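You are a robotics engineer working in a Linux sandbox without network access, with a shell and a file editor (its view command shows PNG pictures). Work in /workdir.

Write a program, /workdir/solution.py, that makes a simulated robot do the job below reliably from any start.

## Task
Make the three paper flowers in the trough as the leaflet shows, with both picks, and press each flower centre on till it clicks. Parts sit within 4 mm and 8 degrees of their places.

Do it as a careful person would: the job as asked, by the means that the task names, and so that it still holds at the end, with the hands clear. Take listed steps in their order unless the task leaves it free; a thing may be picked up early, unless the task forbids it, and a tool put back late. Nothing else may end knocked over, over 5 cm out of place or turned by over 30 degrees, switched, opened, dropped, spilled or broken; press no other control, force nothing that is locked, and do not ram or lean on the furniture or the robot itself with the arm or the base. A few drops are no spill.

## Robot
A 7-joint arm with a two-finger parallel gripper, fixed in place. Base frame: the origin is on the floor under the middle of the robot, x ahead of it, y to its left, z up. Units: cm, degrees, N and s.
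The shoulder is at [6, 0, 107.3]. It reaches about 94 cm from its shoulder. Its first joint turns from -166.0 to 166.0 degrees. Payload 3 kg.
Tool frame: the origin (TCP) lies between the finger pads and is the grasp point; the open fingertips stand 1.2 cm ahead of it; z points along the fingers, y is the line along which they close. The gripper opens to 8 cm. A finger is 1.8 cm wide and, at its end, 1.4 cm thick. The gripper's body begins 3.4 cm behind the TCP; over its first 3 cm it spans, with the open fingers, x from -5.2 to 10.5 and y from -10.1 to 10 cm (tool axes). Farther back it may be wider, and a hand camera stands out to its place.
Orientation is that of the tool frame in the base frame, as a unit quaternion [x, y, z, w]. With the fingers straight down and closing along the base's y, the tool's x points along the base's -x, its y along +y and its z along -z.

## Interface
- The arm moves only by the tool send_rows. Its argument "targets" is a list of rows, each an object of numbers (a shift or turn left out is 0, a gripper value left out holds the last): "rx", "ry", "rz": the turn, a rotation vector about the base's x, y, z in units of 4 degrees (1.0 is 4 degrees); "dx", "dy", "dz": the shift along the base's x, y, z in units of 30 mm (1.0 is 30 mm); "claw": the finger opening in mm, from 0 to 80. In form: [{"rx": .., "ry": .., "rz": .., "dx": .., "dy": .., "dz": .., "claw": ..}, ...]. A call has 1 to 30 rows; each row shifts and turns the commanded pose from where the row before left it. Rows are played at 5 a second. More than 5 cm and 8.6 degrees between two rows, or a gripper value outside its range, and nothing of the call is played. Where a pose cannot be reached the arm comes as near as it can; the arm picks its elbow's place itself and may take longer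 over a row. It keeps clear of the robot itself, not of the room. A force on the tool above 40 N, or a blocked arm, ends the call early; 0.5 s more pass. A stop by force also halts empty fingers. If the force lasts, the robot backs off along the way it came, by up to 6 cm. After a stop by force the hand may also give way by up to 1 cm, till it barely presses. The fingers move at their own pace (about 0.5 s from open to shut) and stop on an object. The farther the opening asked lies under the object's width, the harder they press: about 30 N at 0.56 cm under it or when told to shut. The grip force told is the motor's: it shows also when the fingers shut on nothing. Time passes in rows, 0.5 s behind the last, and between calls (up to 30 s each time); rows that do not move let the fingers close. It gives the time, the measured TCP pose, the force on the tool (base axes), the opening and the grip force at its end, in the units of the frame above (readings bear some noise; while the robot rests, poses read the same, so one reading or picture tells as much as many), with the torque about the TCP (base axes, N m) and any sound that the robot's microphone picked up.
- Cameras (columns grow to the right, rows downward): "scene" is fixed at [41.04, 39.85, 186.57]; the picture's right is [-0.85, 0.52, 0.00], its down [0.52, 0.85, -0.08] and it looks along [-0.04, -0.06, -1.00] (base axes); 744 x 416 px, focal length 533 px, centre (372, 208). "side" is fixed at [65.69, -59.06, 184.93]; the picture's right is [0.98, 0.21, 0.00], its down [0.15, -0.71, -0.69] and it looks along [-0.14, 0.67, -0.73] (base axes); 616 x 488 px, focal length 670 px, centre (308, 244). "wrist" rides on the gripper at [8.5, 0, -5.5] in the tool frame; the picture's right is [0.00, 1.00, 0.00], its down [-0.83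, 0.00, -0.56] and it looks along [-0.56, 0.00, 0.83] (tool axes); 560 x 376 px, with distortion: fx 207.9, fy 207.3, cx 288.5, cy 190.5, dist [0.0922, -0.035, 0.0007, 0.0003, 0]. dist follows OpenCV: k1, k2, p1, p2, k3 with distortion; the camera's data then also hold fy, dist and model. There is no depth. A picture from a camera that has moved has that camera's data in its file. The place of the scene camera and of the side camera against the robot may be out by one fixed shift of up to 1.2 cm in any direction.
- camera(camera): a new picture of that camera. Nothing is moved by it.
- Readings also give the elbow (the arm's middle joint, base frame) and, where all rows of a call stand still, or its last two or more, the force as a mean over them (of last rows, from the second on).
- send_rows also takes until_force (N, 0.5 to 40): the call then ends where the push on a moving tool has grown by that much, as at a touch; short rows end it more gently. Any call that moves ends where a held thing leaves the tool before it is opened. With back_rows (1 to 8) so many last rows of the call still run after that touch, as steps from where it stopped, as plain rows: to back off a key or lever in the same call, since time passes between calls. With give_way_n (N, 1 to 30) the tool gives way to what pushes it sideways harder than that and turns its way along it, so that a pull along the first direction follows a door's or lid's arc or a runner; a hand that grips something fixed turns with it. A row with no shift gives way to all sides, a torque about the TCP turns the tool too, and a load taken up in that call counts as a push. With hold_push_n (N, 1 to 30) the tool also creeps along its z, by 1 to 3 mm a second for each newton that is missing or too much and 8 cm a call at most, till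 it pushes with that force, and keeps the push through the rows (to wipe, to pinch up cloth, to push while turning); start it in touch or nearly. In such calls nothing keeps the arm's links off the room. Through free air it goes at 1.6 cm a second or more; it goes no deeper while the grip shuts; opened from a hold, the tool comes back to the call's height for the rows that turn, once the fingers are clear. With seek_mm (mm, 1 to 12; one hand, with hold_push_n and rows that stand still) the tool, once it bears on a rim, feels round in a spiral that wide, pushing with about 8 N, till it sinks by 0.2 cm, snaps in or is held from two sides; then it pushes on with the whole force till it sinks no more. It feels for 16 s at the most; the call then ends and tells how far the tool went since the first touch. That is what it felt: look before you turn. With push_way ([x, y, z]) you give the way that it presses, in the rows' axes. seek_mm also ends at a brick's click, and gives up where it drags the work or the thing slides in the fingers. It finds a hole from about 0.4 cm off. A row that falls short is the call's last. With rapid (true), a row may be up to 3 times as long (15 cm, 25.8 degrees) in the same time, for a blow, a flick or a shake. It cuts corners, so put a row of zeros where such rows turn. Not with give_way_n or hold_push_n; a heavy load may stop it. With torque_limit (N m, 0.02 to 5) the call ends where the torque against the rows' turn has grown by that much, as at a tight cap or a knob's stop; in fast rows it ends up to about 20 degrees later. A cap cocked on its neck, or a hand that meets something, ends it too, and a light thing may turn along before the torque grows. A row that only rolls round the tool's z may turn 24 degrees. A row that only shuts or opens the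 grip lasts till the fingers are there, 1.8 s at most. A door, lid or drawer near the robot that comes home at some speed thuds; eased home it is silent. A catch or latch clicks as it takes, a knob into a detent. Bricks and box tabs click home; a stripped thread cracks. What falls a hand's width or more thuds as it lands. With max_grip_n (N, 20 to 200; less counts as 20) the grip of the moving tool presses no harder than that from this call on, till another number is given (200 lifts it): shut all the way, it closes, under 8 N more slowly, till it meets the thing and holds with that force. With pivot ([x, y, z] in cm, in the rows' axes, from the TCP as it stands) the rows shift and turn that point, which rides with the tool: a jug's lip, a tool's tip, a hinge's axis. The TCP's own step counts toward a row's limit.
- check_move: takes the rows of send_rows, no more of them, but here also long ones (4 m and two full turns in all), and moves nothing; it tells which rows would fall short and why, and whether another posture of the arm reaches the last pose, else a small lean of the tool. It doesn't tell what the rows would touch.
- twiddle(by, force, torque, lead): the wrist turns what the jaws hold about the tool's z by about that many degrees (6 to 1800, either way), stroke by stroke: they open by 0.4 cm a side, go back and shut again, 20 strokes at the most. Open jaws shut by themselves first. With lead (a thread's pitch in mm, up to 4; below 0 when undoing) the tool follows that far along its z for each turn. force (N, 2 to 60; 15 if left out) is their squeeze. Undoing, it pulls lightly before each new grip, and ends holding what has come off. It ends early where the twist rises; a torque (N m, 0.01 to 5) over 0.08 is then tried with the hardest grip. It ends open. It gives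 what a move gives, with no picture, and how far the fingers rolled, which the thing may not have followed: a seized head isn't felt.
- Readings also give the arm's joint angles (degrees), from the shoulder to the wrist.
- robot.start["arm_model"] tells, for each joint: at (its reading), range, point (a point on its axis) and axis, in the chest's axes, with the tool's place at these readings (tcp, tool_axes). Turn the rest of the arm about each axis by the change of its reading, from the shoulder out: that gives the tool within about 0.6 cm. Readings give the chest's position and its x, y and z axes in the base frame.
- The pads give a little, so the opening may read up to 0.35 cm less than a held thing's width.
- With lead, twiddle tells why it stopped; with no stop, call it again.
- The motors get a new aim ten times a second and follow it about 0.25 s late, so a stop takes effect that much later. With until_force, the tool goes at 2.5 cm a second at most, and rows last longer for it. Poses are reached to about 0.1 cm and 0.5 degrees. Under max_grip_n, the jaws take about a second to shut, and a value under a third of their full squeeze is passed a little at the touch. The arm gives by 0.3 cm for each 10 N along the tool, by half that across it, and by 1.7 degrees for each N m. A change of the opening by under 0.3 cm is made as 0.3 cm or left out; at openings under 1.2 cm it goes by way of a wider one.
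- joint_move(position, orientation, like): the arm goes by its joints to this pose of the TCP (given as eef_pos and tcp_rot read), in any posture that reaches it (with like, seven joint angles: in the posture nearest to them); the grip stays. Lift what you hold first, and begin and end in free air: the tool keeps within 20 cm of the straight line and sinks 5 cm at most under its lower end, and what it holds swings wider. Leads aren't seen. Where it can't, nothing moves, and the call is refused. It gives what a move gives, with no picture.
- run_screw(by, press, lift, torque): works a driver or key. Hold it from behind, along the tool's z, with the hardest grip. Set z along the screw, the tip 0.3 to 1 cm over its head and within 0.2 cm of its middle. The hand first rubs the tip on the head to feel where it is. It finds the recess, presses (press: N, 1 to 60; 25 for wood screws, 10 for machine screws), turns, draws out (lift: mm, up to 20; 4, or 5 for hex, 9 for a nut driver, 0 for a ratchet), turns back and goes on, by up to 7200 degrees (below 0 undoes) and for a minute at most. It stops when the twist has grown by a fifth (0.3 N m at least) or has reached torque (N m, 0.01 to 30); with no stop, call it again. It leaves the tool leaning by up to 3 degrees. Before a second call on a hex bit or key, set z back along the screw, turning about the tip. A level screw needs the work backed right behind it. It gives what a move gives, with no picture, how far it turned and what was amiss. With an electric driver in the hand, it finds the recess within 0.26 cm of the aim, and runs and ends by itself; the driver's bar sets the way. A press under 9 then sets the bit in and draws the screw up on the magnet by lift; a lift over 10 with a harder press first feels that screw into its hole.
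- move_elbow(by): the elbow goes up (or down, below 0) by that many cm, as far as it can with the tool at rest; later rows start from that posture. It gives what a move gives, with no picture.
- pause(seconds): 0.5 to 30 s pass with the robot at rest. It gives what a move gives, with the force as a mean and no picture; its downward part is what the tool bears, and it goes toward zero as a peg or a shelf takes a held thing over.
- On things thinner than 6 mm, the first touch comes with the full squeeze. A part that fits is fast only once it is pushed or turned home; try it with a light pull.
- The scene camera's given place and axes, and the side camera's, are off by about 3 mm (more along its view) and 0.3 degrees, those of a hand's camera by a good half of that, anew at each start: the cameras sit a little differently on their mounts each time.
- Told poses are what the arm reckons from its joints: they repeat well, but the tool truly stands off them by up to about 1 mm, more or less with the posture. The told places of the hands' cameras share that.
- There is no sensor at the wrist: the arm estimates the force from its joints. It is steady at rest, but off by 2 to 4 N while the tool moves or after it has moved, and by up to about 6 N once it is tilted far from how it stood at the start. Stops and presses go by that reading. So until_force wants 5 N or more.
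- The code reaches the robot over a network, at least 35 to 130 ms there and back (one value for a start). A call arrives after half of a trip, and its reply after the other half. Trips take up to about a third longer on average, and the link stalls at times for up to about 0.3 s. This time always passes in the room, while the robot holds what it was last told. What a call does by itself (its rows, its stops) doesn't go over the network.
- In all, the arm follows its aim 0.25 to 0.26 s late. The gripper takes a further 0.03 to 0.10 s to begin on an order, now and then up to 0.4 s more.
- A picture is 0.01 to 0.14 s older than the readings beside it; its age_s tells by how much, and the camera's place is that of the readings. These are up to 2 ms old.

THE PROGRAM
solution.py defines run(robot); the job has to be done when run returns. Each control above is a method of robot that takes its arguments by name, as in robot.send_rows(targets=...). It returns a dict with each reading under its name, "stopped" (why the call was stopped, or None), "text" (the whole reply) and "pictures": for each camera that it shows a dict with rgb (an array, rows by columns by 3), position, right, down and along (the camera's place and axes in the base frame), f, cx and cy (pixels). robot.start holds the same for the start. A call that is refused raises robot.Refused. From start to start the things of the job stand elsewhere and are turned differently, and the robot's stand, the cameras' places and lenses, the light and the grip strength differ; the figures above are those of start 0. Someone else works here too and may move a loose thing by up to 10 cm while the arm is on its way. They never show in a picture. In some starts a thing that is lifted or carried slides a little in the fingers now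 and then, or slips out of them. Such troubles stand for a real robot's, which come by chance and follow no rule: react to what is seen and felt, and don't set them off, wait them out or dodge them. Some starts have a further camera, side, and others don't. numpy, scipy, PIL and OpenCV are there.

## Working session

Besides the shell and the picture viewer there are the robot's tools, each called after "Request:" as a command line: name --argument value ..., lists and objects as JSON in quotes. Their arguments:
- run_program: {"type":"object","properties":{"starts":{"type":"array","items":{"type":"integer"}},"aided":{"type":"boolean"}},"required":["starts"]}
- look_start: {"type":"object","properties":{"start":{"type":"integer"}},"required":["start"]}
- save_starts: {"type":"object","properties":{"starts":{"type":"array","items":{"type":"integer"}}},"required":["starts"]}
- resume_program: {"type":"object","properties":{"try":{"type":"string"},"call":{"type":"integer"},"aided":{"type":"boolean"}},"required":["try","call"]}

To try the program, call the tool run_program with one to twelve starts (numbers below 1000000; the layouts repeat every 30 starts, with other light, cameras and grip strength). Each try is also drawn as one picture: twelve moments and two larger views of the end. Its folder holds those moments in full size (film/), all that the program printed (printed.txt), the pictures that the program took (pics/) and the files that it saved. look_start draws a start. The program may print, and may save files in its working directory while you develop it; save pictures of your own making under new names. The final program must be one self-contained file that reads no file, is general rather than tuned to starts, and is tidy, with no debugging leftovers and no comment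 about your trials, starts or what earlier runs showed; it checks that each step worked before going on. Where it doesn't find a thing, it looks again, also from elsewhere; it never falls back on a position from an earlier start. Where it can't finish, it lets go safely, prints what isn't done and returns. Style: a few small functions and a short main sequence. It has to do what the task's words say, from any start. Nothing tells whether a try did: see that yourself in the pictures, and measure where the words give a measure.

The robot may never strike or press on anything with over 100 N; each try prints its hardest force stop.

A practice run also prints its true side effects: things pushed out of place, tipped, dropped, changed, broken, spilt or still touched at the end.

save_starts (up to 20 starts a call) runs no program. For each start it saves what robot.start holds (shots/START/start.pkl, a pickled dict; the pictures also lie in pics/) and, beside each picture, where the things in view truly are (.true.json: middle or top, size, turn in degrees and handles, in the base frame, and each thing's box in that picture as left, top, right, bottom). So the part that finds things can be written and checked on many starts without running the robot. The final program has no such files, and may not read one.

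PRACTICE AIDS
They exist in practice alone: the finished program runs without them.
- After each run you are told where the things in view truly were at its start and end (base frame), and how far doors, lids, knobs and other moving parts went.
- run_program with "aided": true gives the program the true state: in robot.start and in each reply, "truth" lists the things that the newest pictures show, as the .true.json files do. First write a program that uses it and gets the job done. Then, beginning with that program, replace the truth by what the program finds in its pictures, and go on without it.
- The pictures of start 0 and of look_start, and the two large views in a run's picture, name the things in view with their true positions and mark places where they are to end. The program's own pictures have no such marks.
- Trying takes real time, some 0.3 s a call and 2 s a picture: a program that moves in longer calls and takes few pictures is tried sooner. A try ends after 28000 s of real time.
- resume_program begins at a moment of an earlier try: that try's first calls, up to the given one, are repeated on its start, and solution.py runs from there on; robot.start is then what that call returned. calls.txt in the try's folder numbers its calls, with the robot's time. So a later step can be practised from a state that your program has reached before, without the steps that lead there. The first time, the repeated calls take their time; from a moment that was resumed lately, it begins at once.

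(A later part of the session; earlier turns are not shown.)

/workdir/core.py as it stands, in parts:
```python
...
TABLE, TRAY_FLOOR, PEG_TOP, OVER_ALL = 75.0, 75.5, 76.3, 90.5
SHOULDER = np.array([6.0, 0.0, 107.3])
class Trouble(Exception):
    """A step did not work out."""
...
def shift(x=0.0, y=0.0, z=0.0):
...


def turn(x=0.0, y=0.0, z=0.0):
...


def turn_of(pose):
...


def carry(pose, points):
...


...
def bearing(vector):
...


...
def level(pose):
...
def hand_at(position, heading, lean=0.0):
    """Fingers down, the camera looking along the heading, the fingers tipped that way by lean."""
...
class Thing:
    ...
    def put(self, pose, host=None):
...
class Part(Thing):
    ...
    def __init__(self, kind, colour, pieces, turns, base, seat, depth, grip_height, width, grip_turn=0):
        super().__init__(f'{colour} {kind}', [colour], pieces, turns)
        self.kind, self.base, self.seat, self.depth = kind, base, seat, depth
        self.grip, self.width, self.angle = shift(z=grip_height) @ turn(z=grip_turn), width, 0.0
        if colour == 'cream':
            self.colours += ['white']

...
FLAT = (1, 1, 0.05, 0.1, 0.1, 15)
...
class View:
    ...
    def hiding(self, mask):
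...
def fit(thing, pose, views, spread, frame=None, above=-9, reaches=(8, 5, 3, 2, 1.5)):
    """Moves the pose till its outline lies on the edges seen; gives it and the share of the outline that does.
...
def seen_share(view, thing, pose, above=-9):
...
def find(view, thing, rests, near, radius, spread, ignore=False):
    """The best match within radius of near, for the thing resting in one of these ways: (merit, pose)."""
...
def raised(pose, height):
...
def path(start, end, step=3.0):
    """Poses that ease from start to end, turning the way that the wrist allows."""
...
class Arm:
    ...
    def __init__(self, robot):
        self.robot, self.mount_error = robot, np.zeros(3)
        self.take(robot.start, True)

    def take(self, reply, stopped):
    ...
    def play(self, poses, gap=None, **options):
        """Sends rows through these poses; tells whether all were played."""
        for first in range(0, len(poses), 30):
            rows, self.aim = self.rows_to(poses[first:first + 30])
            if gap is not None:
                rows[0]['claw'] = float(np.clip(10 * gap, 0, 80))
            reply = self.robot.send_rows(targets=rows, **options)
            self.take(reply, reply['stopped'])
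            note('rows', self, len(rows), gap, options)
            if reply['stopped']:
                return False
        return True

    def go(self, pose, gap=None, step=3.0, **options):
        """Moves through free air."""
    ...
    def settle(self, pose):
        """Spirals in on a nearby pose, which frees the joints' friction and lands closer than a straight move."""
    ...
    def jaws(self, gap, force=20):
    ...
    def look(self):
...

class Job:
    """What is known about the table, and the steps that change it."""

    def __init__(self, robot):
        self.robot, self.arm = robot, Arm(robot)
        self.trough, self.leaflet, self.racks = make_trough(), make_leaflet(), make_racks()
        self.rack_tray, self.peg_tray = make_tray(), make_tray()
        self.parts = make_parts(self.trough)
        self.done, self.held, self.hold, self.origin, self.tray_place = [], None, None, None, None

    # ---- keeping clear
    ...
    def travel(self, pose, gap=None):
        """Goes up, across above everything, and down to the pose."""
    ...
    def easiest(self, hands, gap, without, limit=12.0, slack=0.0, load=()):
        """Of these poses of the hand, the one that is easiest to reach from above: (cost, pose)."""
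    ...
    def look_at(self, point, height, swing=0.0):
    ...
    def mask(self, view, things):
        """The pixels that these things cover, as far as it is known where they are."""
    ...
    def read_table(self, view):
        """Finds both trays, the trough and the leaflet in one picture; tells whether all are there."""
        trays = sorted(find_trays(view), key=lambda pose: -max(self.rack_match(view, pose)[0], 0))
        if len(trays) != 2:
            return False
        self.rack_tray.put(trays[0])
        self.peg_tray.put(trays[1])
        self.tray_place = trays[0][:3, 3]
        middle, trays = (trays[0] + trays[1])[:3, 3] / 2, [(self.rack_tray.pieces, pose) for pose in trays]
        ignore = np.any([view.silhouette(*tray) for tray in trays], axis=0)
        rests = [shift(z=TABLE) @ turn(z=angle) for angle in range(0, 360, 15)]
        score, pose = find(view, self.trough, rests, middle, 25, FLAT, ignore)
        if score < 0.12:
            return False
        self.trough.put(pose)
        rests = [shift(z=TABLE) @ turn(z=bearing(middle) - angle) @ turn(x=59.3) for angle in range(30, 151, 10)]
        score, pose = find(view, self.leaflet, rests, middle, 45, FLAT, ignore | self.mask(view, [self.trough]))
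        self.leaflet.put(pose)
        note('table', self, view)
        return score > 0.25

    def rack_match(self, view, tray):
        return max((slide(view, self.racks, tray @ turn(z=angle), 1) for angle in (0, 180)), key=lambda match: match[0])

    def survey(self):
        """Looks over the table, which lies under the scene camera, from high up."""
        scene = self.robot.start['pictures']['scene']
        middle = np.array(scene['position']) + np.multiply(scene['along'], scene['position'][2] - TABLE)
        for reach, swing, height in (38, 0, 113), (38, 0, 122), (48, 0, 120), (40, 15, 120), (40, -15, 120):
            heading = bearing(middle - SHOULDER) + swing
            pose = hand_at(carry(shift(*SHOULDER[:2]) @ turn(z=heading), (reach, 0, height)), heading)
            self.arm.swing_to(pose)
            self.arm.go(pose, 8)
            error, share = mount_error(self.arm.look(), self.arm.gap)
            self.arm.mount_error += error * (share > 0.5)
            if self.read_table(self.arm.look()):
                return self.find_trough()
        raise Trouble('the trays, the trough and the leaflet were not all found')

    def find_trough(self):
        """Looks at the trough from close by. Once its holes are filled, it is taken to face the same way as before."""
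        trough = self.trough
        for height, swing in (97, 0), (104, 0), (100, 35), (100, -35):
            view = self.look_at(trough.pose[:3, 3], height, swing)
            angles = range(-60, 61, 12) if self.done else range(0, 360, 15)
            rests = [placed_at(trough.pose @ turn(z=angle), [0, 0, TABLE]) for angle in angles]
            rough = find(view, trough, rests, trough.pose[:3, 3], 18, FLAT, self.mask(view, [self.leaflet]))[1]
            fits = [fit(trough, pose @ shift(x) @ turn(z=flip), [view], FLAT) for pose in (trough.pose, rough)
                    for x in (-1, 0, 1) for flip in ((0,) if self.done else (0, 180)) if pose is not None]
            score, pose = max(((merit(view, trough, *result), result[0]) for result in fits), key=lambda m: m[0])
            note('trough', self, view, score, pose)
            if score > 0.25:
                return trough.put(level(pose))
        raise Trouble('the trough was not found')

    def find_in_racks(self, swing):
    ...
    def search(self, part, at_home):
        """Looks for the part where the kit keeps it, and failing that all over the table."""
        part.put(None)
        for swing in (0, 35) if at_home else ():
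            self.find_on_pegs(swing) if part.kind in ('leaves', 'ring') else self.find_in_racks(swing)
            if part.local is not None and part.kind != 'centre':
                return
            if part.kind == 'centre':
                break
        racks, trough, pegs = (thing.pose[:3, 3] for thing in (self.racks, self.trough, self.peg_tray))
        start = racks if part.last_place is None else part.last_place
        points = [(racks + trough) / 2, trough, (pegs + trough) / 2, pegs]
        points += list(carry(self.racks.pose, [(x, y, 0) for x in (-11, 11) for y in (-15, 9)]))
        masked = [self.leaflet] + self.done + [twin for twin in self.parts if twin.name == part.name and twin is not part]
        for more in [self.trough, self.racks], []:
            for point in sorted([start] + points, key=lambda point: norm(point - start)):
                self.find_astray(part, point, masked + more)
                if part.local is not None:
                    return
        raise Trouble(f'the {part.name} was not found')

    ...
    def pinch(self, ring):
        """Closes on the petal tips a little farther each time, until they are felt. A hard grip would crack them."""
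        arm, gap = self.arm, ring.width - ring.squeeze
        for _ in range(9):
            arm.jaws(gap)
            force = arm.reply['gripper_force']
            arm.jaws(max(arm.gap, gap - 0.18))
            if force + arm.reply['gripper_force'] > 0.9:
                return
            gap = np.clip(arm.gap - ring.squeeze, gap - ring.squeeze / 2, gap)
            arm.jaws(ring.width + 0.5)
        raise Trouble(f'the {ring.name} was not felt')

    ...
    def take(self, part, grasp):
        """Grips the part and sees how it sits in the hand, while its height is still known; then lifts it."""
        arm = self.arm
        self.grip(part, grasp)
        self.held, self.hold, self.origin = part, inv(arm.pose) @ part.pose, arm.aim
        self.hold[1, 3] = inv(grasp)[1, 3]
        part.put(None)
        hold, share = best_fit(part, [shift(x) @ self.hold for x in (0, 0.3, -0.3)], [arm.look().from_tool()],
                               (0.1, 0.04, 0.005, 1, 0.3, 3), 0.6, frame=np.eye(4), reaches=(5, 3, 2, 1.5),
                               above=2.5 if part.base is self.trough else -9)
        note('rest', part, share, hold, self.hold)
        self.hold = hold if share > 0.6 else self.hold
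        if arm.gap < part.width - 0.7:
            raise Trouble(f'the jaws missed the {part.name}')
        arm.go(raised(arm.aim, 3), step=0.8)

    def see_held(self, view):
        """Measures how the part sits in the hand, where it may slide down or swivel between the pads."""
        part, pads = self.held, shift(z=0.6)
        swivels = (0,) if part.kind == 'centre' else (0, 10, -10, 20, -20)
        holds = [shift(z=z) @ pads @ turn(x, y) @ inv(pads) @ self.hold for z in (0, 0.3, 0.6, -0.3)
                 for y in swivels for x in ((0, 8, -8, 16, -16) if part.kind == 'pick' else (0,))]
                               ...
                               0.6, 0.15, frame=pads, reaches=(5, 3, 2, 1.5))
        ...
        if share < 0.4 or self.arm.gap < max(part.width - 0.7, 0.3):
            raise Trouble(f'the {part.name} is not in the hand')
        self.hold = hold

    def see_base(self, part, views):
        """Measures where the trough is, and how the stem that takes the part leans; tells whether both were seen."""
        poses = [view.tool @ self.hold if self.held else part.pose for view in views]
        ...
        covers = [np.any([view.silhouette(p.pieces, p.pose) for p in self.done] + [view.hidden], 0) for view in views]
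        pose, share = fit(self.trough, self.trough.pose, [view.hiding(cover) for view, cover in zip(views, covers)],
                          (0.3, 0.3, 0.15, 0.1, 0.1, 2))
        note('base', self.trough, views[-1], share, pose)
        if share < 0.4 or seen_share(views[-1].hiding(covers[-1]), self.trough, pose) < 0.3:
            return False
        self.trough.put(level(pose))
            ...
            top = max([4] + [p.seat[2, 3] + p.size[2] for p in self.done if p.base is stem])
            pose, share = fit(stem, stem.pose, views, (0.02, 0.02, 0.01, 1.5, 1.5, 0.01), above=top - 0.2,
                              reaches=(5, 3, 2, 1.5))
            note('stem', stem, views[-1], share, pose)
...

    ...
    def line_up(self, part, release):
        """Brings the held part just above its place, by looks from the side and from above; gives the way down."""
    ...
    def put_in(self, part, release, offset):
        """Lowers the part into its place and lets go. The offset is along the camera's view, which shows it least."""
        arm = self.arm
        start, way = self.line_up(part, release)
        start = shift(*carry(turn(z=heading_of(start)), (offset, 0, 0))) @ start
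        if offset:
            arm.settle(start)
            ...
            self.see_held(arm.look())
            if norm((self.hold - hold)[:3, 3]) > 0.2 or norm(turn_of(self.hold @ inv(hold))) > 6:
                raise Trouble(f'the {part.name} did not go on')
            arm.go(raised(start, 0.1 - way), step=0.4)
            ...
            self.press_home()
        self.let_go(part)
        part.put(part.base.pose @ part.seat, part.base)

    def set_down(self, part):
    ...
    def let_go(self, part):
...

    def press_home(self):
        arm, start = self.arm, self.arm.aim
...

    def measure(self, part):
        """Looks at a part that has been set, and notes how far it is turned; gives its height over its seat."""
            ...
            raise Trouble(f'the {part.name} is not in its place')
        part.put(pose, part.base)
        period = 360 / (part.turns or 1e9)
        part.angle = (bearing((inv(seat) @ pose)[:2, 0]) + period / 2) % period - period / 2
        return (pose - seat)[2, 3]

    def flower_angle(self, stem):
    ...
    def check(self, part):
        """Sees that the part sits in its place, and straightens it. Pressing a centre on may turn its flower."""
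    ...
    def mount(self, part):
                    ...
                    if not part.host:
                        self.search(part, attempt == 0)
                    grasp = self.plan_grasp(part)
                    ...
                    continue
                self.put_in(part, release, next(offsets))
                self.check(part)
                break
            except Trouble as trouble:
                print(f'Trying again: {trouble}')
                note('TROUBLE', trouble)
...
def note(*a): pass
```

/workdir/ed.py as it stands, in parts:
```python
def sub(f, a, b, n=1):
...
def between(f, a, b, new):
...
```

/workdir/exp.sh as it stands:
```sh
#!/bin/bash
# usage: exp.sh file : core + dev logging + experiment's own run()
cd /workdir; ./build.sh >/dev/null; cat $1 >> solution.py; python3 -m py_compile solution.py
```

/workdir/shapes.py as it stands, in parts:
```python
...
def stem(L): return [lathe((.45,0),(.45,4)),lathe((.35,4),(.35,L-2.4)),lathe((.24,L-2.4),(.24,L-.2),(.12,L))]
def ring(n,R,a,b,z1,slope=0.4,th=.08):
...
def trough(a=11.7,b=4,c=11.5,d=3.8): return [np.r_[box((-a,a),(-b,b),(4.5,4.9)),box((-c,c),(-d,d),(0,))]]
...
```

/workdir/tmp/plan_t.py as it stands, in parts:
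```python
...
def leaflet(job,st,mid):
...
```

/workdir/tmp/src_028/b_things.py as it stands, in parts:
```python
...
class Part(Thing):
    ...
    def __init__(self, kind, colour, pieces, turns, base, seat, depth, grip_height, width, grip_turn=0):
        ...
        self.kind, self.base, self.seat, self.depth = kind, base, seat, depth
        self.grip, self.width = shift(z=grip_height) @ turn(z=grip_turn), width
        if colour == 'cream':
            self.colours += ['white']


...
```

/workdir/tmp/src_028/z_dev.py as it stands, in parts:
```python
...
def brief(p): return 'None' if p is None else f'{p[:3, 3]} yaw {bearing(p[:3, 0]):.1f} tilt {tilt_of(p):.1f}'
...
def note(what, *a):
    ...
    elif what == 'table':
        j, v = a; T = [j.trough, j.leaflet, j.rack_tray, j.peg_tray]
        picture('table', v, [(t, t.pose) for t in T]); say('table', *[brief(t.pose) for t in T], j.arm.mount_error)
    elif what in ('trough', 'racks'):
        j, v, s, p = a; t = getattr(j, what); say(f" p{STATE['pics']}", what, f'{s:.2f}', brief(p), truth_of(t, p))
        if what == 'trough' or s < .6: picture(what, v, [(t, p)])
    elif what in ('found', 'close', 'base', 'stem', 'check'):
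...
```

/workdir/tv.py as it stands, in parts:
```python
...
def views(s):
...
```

```bash
cd /workdir; awk '/#240 PLAN/{f=1} f' runs/036_start73/log.txt | cut -c1-150 | head -24;  python3 -c "
from PIL import Image
a=[Image.open(f'runs/036_start73/d{s:03d}_place.jpg') for s in (66,67)]
im=Image.new('RGB',(1120,752*2)); im.paste(a[0],(0,0)); im.paste(a[1],(0,752)); im.resize((840,1128)).save('tmp/v.png')
"
```

```text
#240 PLAN green leaves 1.43 heading 160 lean 7
    #241 t319 n20 [15.66 50.77 91.68] h160 e[ 0.02 -0.05 -0.02] F[0.9, -0.9, -1.2] gap 3.72 0.1
    #242 t320 n4 [15.61 50.74 81.54] h160 e[-0.03 -0.08 -0.06] F[2.1, -1.5, 2.0] gap 3.72 0.0
 p63 close green leaves 0.97 [17.89 57.48 76.3 ] yaw 160.4 tilt 0.5 | err [-0.1  -0.02  0.08] yaw 0.4 true tilt 0
    #244 t321 n3 [18.02 57.38 81.57] h160 e[ 0.03 -0.03 -0.03] F[1.1, -2.7, -1.3] gap 3.72 0.2
    #245 t322 n1 [18.01 57.34 81.58] h160 e[ 0.02 -0.07 -0.02] F[1.0, -2.6, -1.4] gap 3.72 0.0
 p64 close green leaves 0.96 [17.88 57.5  76.28] yaw 160.3 tilt 0.5 | err [-0.11 -0.    0.05] yaw 0.3 true tilt 0
    #247 t324 n1 [17.9  57.41 79.55] h160 e[ 0.01 -0.08 -0.03] F[1.4, -0.7, 0.9] gap 2.33 0.0
    #248 t325 n3 [17.86 57.41 77.55] h160 e[-0.03 -0.08 -0.03] F[2.4, -1.8, -0.5] gap 2.33 0.1
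    #249 t328 n9 [17.86 57.46 77.53] h160 e[-0.03 -0.03 -0.05] F[3.1, -0.8, 0.8] gap 2.33 0.1
    #250 t329 n1 [17.88 57.46 77.54] h160 e[-0.01 -0.03 -0.04] F[3.4, -0.6, 0.9] gap 1.32 20.9
 p65 rest green leaves 0.99 [-0.03  0.01  1.26] change [0.13 0.01 0.  ] | err [ 0.1   0.02 -0.03] yaw 0.2 true tilt 0
    #252 t331 n4 [17.93 57.44 80.54] h160 e[ 0.04 -0.05 -0.04] F[3.8, -1.7, -0.1] gap 1.32 20.9
    #253 t332 n4 [17.85 57.45 91.7 ] h160 e[-0.04 -0.04 -0.06] F[3.8, -1.7, -1.2] gap 1.32 21.2
    #254 t338 n27 [59.2  36.11 91.78] h29 e[-0.01 -0.01 -0.  ] F[1.5, -1.0, 0.6] gap 1.32 20.7
 p66 held green leaves 0.90 [-0.02  0.02  1.23] change [ 0.01  0.01 -0.03] [0.74 1.06 0.44] | err [-0.14  0.04  0.06] yaw -0.5 true tilt 0
 p66 base trough 0.80 [49.33 40.22 74.28] yaw 8.6 tilt 0.0 | err [ 0.43  0.62 -0.71] yaw 0.6 true tilt 0
 p66 stem light brown stem 0.95 [56.64 41.95 76.36] yaw 8.8 tilt 0.7 | err [ 0.28  0.64 -0.69] yaw 0.0 true tilt 0
    #256 t340 n3 [56.65 41.89 91.69] h29 e[ 0.03 -0.07 -0.04] F[2.1, -0.3, 0.0] gap 1.32 20.6
    #257 t341 n1 [56.65 41.9  88.79] h29 e[ 0.03 -0.06 -0.09] F[2.0, -1.6, 0.0] gap 1.32 20.3
    #258 t343 n9 [56.63 41.91 88.81] h29 e[ 0.01 -0.05 -0.07] F[3.8, -0.6, 1.6] gap 1.32 20.9
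 p67 held green leaves 0.91 [-0.02  0.01  1.23] change [ 0. -0.  0.] [0.42 0.21 0.1 ] | err [-0.09 -0.02  0.11] yaw -0.2 true tilt 2
 p67 base trough 0.58 [49.45 40.47 73.78] yaw 8.8 tilt 0.1 | err [ 0.55  0.87 -1.21] yaw 0.8 true tilt 0
 p67 stem light brown stem 0.57 [56.76 42.22 75.86] yaw 9.0 tilt 0.7 | err [ 0.43  0.97 -1.19] yaw 0.0 true tilt 0
```

View /workdir/tmp/v.png

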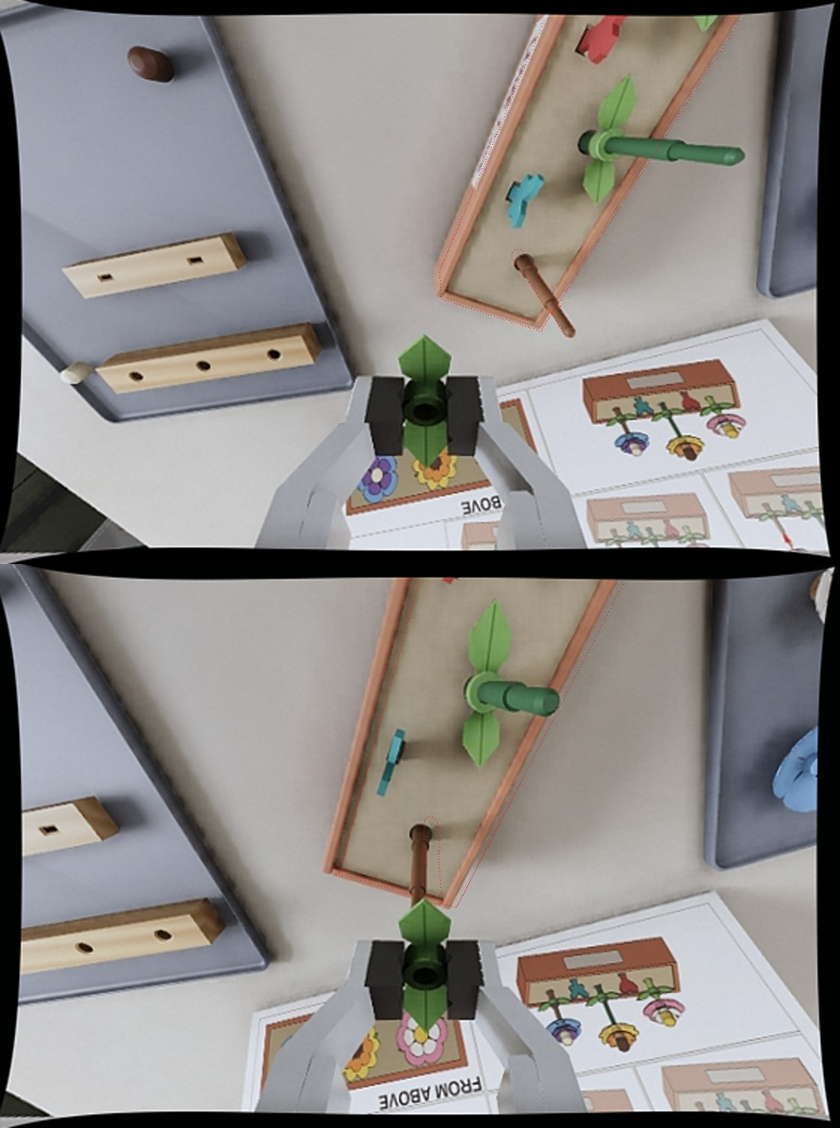

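```bash
cd /workdir; cat ed.py; cat > tmp/p1.py <<'EOF'
import sys; sys.path.insert(0,'.')
from ed import *
# leaflet
between('e', '''        self.trough.put(pose)
        rests = [shift(z=TABLE) @ turn(z=bearing(middle) - angle)''', '''    def rack_match''', '''        self.trough.put(pose)
        note('table', self, view)
        return True

''')
sub('e', '''"""Finds both trays, the trough and the leaflet in one picture; tells whether all are there."""''', '''"""Finds both trays and the trough in one picture; tells whether all are there."""''')
sub('e', '''            if self.read_table(self.arm.look()):
                return self.find_trough()
        raise Trouble('the trays, the trough and the leaflet were not all found')
''', '''            if self.read_table(self.arm.look()):
                self.find_leaflet()
                return self.find_trough()
        raise Trouble('the trays and the trough were not all found')

    def find_leaflet(self):
        """It stands behind the trays, and the hand has to keep clear of it."""
        middle = (self.rack_tray.pose + self.peg_tray.pose)[:3, 3] / 2
        away = bearing(middle - SHOULDER)
        point = middle + carry(turn(z=away), (20, 0, 0))
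        rests = [shift(z=TABLE) @ turn(z=away - angle) @ turn(x=59.3) for angle in range(50, 131, 8)]
        for height, swing in (104, 0), (106, -30), (106, 30), (112, 0):
            view = self.look_at(point, height, swing)
            ignore = self.mask(view, [self.trough, self.racks])
            score, pose = find(view, self.leaflet, rests, point, 30, FLAT, ignore)
            note('leaflet', self, view, score, pose)
            if score > 0.45:
                return self.leaflet.put(pose)
        raise Trouble('the leaflet was not found')
''')
# anchors
sub('e', '''        pose, share = fit(self.trough, self.trough.pose, [view.hiding(cover) for view, cover in zip(views, covers)],
                          (0.3, 0.3, 0.15, 0.1, 0.1, 2))
        note('base', self.trough, views[-1], share, pose)
        if share < 0.4 or seen_share(views[-1].hiding(covers[-1]), self.trough, pose) < 0.3:
''', '''        bare = [view.hiding(cover) for view, cover in zip(views, covers)]
        pose = raised(self.trough.pose, TABLE - self.trough.pose[2, 3])
        pose = fit(self.trough, pose, bare, (0.3, 0.3, 0.005, 0.1, 0.1, 2), reaches=(8, 5, 3))[0]
        pose, share = fit(self.trough, pose, bare, (0.1, 0.1, 0.1, 0.1, 0.1, 1), reaches=(2, 1.5))
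        note('base', self.trough, views[-1], share, pose)
        if share < 0.4 or seen_share(bare[-1], self.trough, pose) < 0.3:
''')
sub('e', '''            pose, share = fit(stem, stem.pose, views, (0.02, 0.02, 0.01, 1.5, 1.5, 0.01), above=top - 0.2,
                              reaches=(5, 3, 2, 1.5))''', '''            pose, share = fit(stem, self.trough.pose @ stem.seat, views, (0.02, 0.02, 0.01, 1.5, 1.5, 0.01),
                              above=top - 0.2, reaches=(5, 3, 2, 1.5))''')
sub('e', '''        holds = [shift(z=z) @ pads @ turn(x, y) @ inv(pads) @ self.hold for z in (0, 0.3, 0.6, -0.3)''',
 '''        holds = [shift(z=z) @ pads @ turn(x, y) @ inv(pads) @ self.first_hold for z in (0, 0.3, 0.6, -0.3)''')
sub('e', '''            raise Trouble(f'the {part.name} is not in the hand')
        self.hold = hold
''', '''            raise Trouble(f'the {part.name} is not in the hand')
        self.hold = hold
        if has_slipped(self.first_hold, hold):
            self.first_hold = hold
''')
sub('e', '''        self.hold = hold if share > 0.6 else self.hold
''', '''        self.hold = self.first_hold = hold if share > 0.6 else self.hold
''')
sub('e', '''            if norm((self.hold - hold)[:3, 3]) > 0.2 or norm(turn_of(self.hold @ inv(hold))) > 6:
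''', '''            if has_slipped(hold, self.hold):
''')
sub('e', '''class Job:
''', '''def has_slipped(before, after):
    """Tells whether two poses of a part in the hand differ by more than a measurement does."""
    return norm((after - before)[:3, 3]) > 0.2 or norm(turn_of(after @ inv(before))) > 6


class Job:
''')
sub('e', '''        self.done, self.held, self.hold, self.origin, self.tray_place = [], None, None, None, None
''', '''        self.done, self.tray_place = [], None
        self.held = self.hold = self.first_hold = self.origin = None
''')
# pinch
sub('e', '''        for _ in range(9):
            arm.jaws(gap)
''', '''        for k in range(9):
            arm.jaws(gap)
''')
sub('e', "arm.jaws(ring.width + 0.5)", "arm.jaws(ring.width + 0.5 + 0.13 * (k % 4))")
# measured pose
sub('e', '''        part.put(pose, part.base)
        period = 360 / (part.turns or 1e9)
        part.angle = (bearing((inv(seat) @ pose)[:2, 0]) + period / 2) % period - period / 2
        return (pose - seat)[2, 3]
''', '''        period, height = 360 / (part.turns or 1e9), (pose - seat)[2, 3]
        part.angle = (bearing((inv(seat) @ pose)[:2, 0]) + period / 2) % period - period / 2
        part.put(pose if height > 0.3 else level(seat) @ turn(z=part.angle), part.base)
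        return height
''')
# press
between('e', '    def press_home(self):', '    def measure', '''    def press_home(self, part):
        """Presses a centre on with the shut fingertips. In a grip it would slide, and they would meet the petals."""
        arm, top = self.arm, carry(part.pose, (0, 0, part.size[2] + 1.5))
        hands = [hand_at(top, heading, lean) for heading in range(0, 360, 15) for lean in (0, 10)]
        hand = self.easiest(hands, 0, (part, part.base))[1]
        if hand is None:
            raise Trouble(f'no room to press the {part.name}')
        self.travel(raised(hand, 2))
        arm.go(raised(hand, 2), 0)
        arm.settle(hand)
        while not arm.clicked and arm.reply['contact_force'][2] < 33 and hand[2, 3] - arm.pose[2, 3] < 1:
            arm.play([raised(arm.aim, -0.3)])
        arm.play(path(arm.aim, raised(hand, 2), 0.5))
        if not arm.clicked:
            raise Trouble(f'the {part.name} did not click')

''')
sub('e', '''        if part.kind == 'centre':
            self.press_home()
        self.let_go(part)
        part.put(part.base.pose @ part.seat, part.base)
''', '''        self.let_go(part)
        part.put(part.base.pose @ part.seat, part.base)
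''')
sub('e', '''        start, way = self.line_up(part, release)
''', '''        start, way = self.line_up(part, release)
        arm.clicked = False
''')
sub('e', '''                self.put_in(part, release, next(offsets))
                self.check(part)
''', '''                self.put_in(part, release, next(offsets))
                if part.kind == 'centre' and not self.arm.clicked:
                    self.press_home(part)
                self.check(part)
''')
sub('d', '''        self.robot, self.mount_error = robot, np.zeros(3)
''', '''        self.robot, self.mount_error, self.clicked = robot, np.zeros(3), False
''')
sub('d', '''            self.take(reply, reply['stopped'])
''', '''            self.take(reply, reply['stopped'])
            self.clicked |= 'snap' in reply['text'] or 'click' in reply['text']
''')
sub('z', '''T = [j.trough, j.leaflet, j.rack_tray, j.peg_tray]''', '''T = [j.trough, j.rack_tray, j.peg_tray]''')
sub('z', '''what in ('trough', 'racks'):''', '''what in ('trough', 'racks', 'leaflet'):''')
sub('z', '''if what == 'trough' or s < .6''', '''if what != 'racks' or s < .6''')
sub('e', "self.search(part, attempt == 0)", "self.search(part, attempt % 3 < 2 and not part.taken)")
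sub('e', '''        self.hold[1, 3] = inv(grasp)[1, 3]
        part.put(None)
''', '''        self.hold[1, 3], part.taken = inv(grasp)[1, 3], True
        part.put(None)
''')
sub('b', '''        self.grip, self.width, self.angle = shift(z=grip_height) @ turn(z=grip_turn), width, 0.0
''', '''        self.grip, self.width = shift(z=grip_height) @ turn(z=grip_turn), width
        self.angle, self.taken = 0.0, False
''')
EOF
python3 tmp/p1.py; cat > tmp/e_leaf.py <<'EOF'
def real_run(robot):
    job = Job(robot)
    try: job.survey()
    except Trouble as t: print(t)
    print(brief(job.leaflet.pose))
EOF
./exp.sh tmp/e_leaf.py; grep -h heard runs/03*/log.txt | sed 's/.*heard/heard/' | cut -c1-30 | sort | uniq -c
```

```text
def sub(f, a, b, n=1):
    f = f if '/' in f else {'a': 'src/a_geometry.py', 'b': 'src/b_things.py', 'c': 'src/c_vision.py', 'd': 'src/d_arm.py', 'e': 'src/e_job.py', 'z': 'src/z_dev.py'}[f]
    s = open(f).read(); assert s.count(a) >= 1, (f, a); open(f, 'w').write(s.replace(a, b) if n == 0 else s.replace(a, b, n))
def between(f, a, b, new):
    f = f if '/' in f else {'a': 'src/a_geometry.py', 'b': 'src/b_things.py', 'c': 'src/c_vision.py', 'd': 'src/d_arm.py', 'e': 'src/e_job.py', 'z': 'src/z_dev.py'}[f]
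    s = open(f).read(); i = s.index(a); j = s.index(b, i + 1) if b else len(s); open(f, 'w').write(s[:i] + new + s[j:])
      1 heard: crack
      1 heard: crack stopped in row 1:
     30 heard: snap
      1 heard: thud stopped in row 5: 
```

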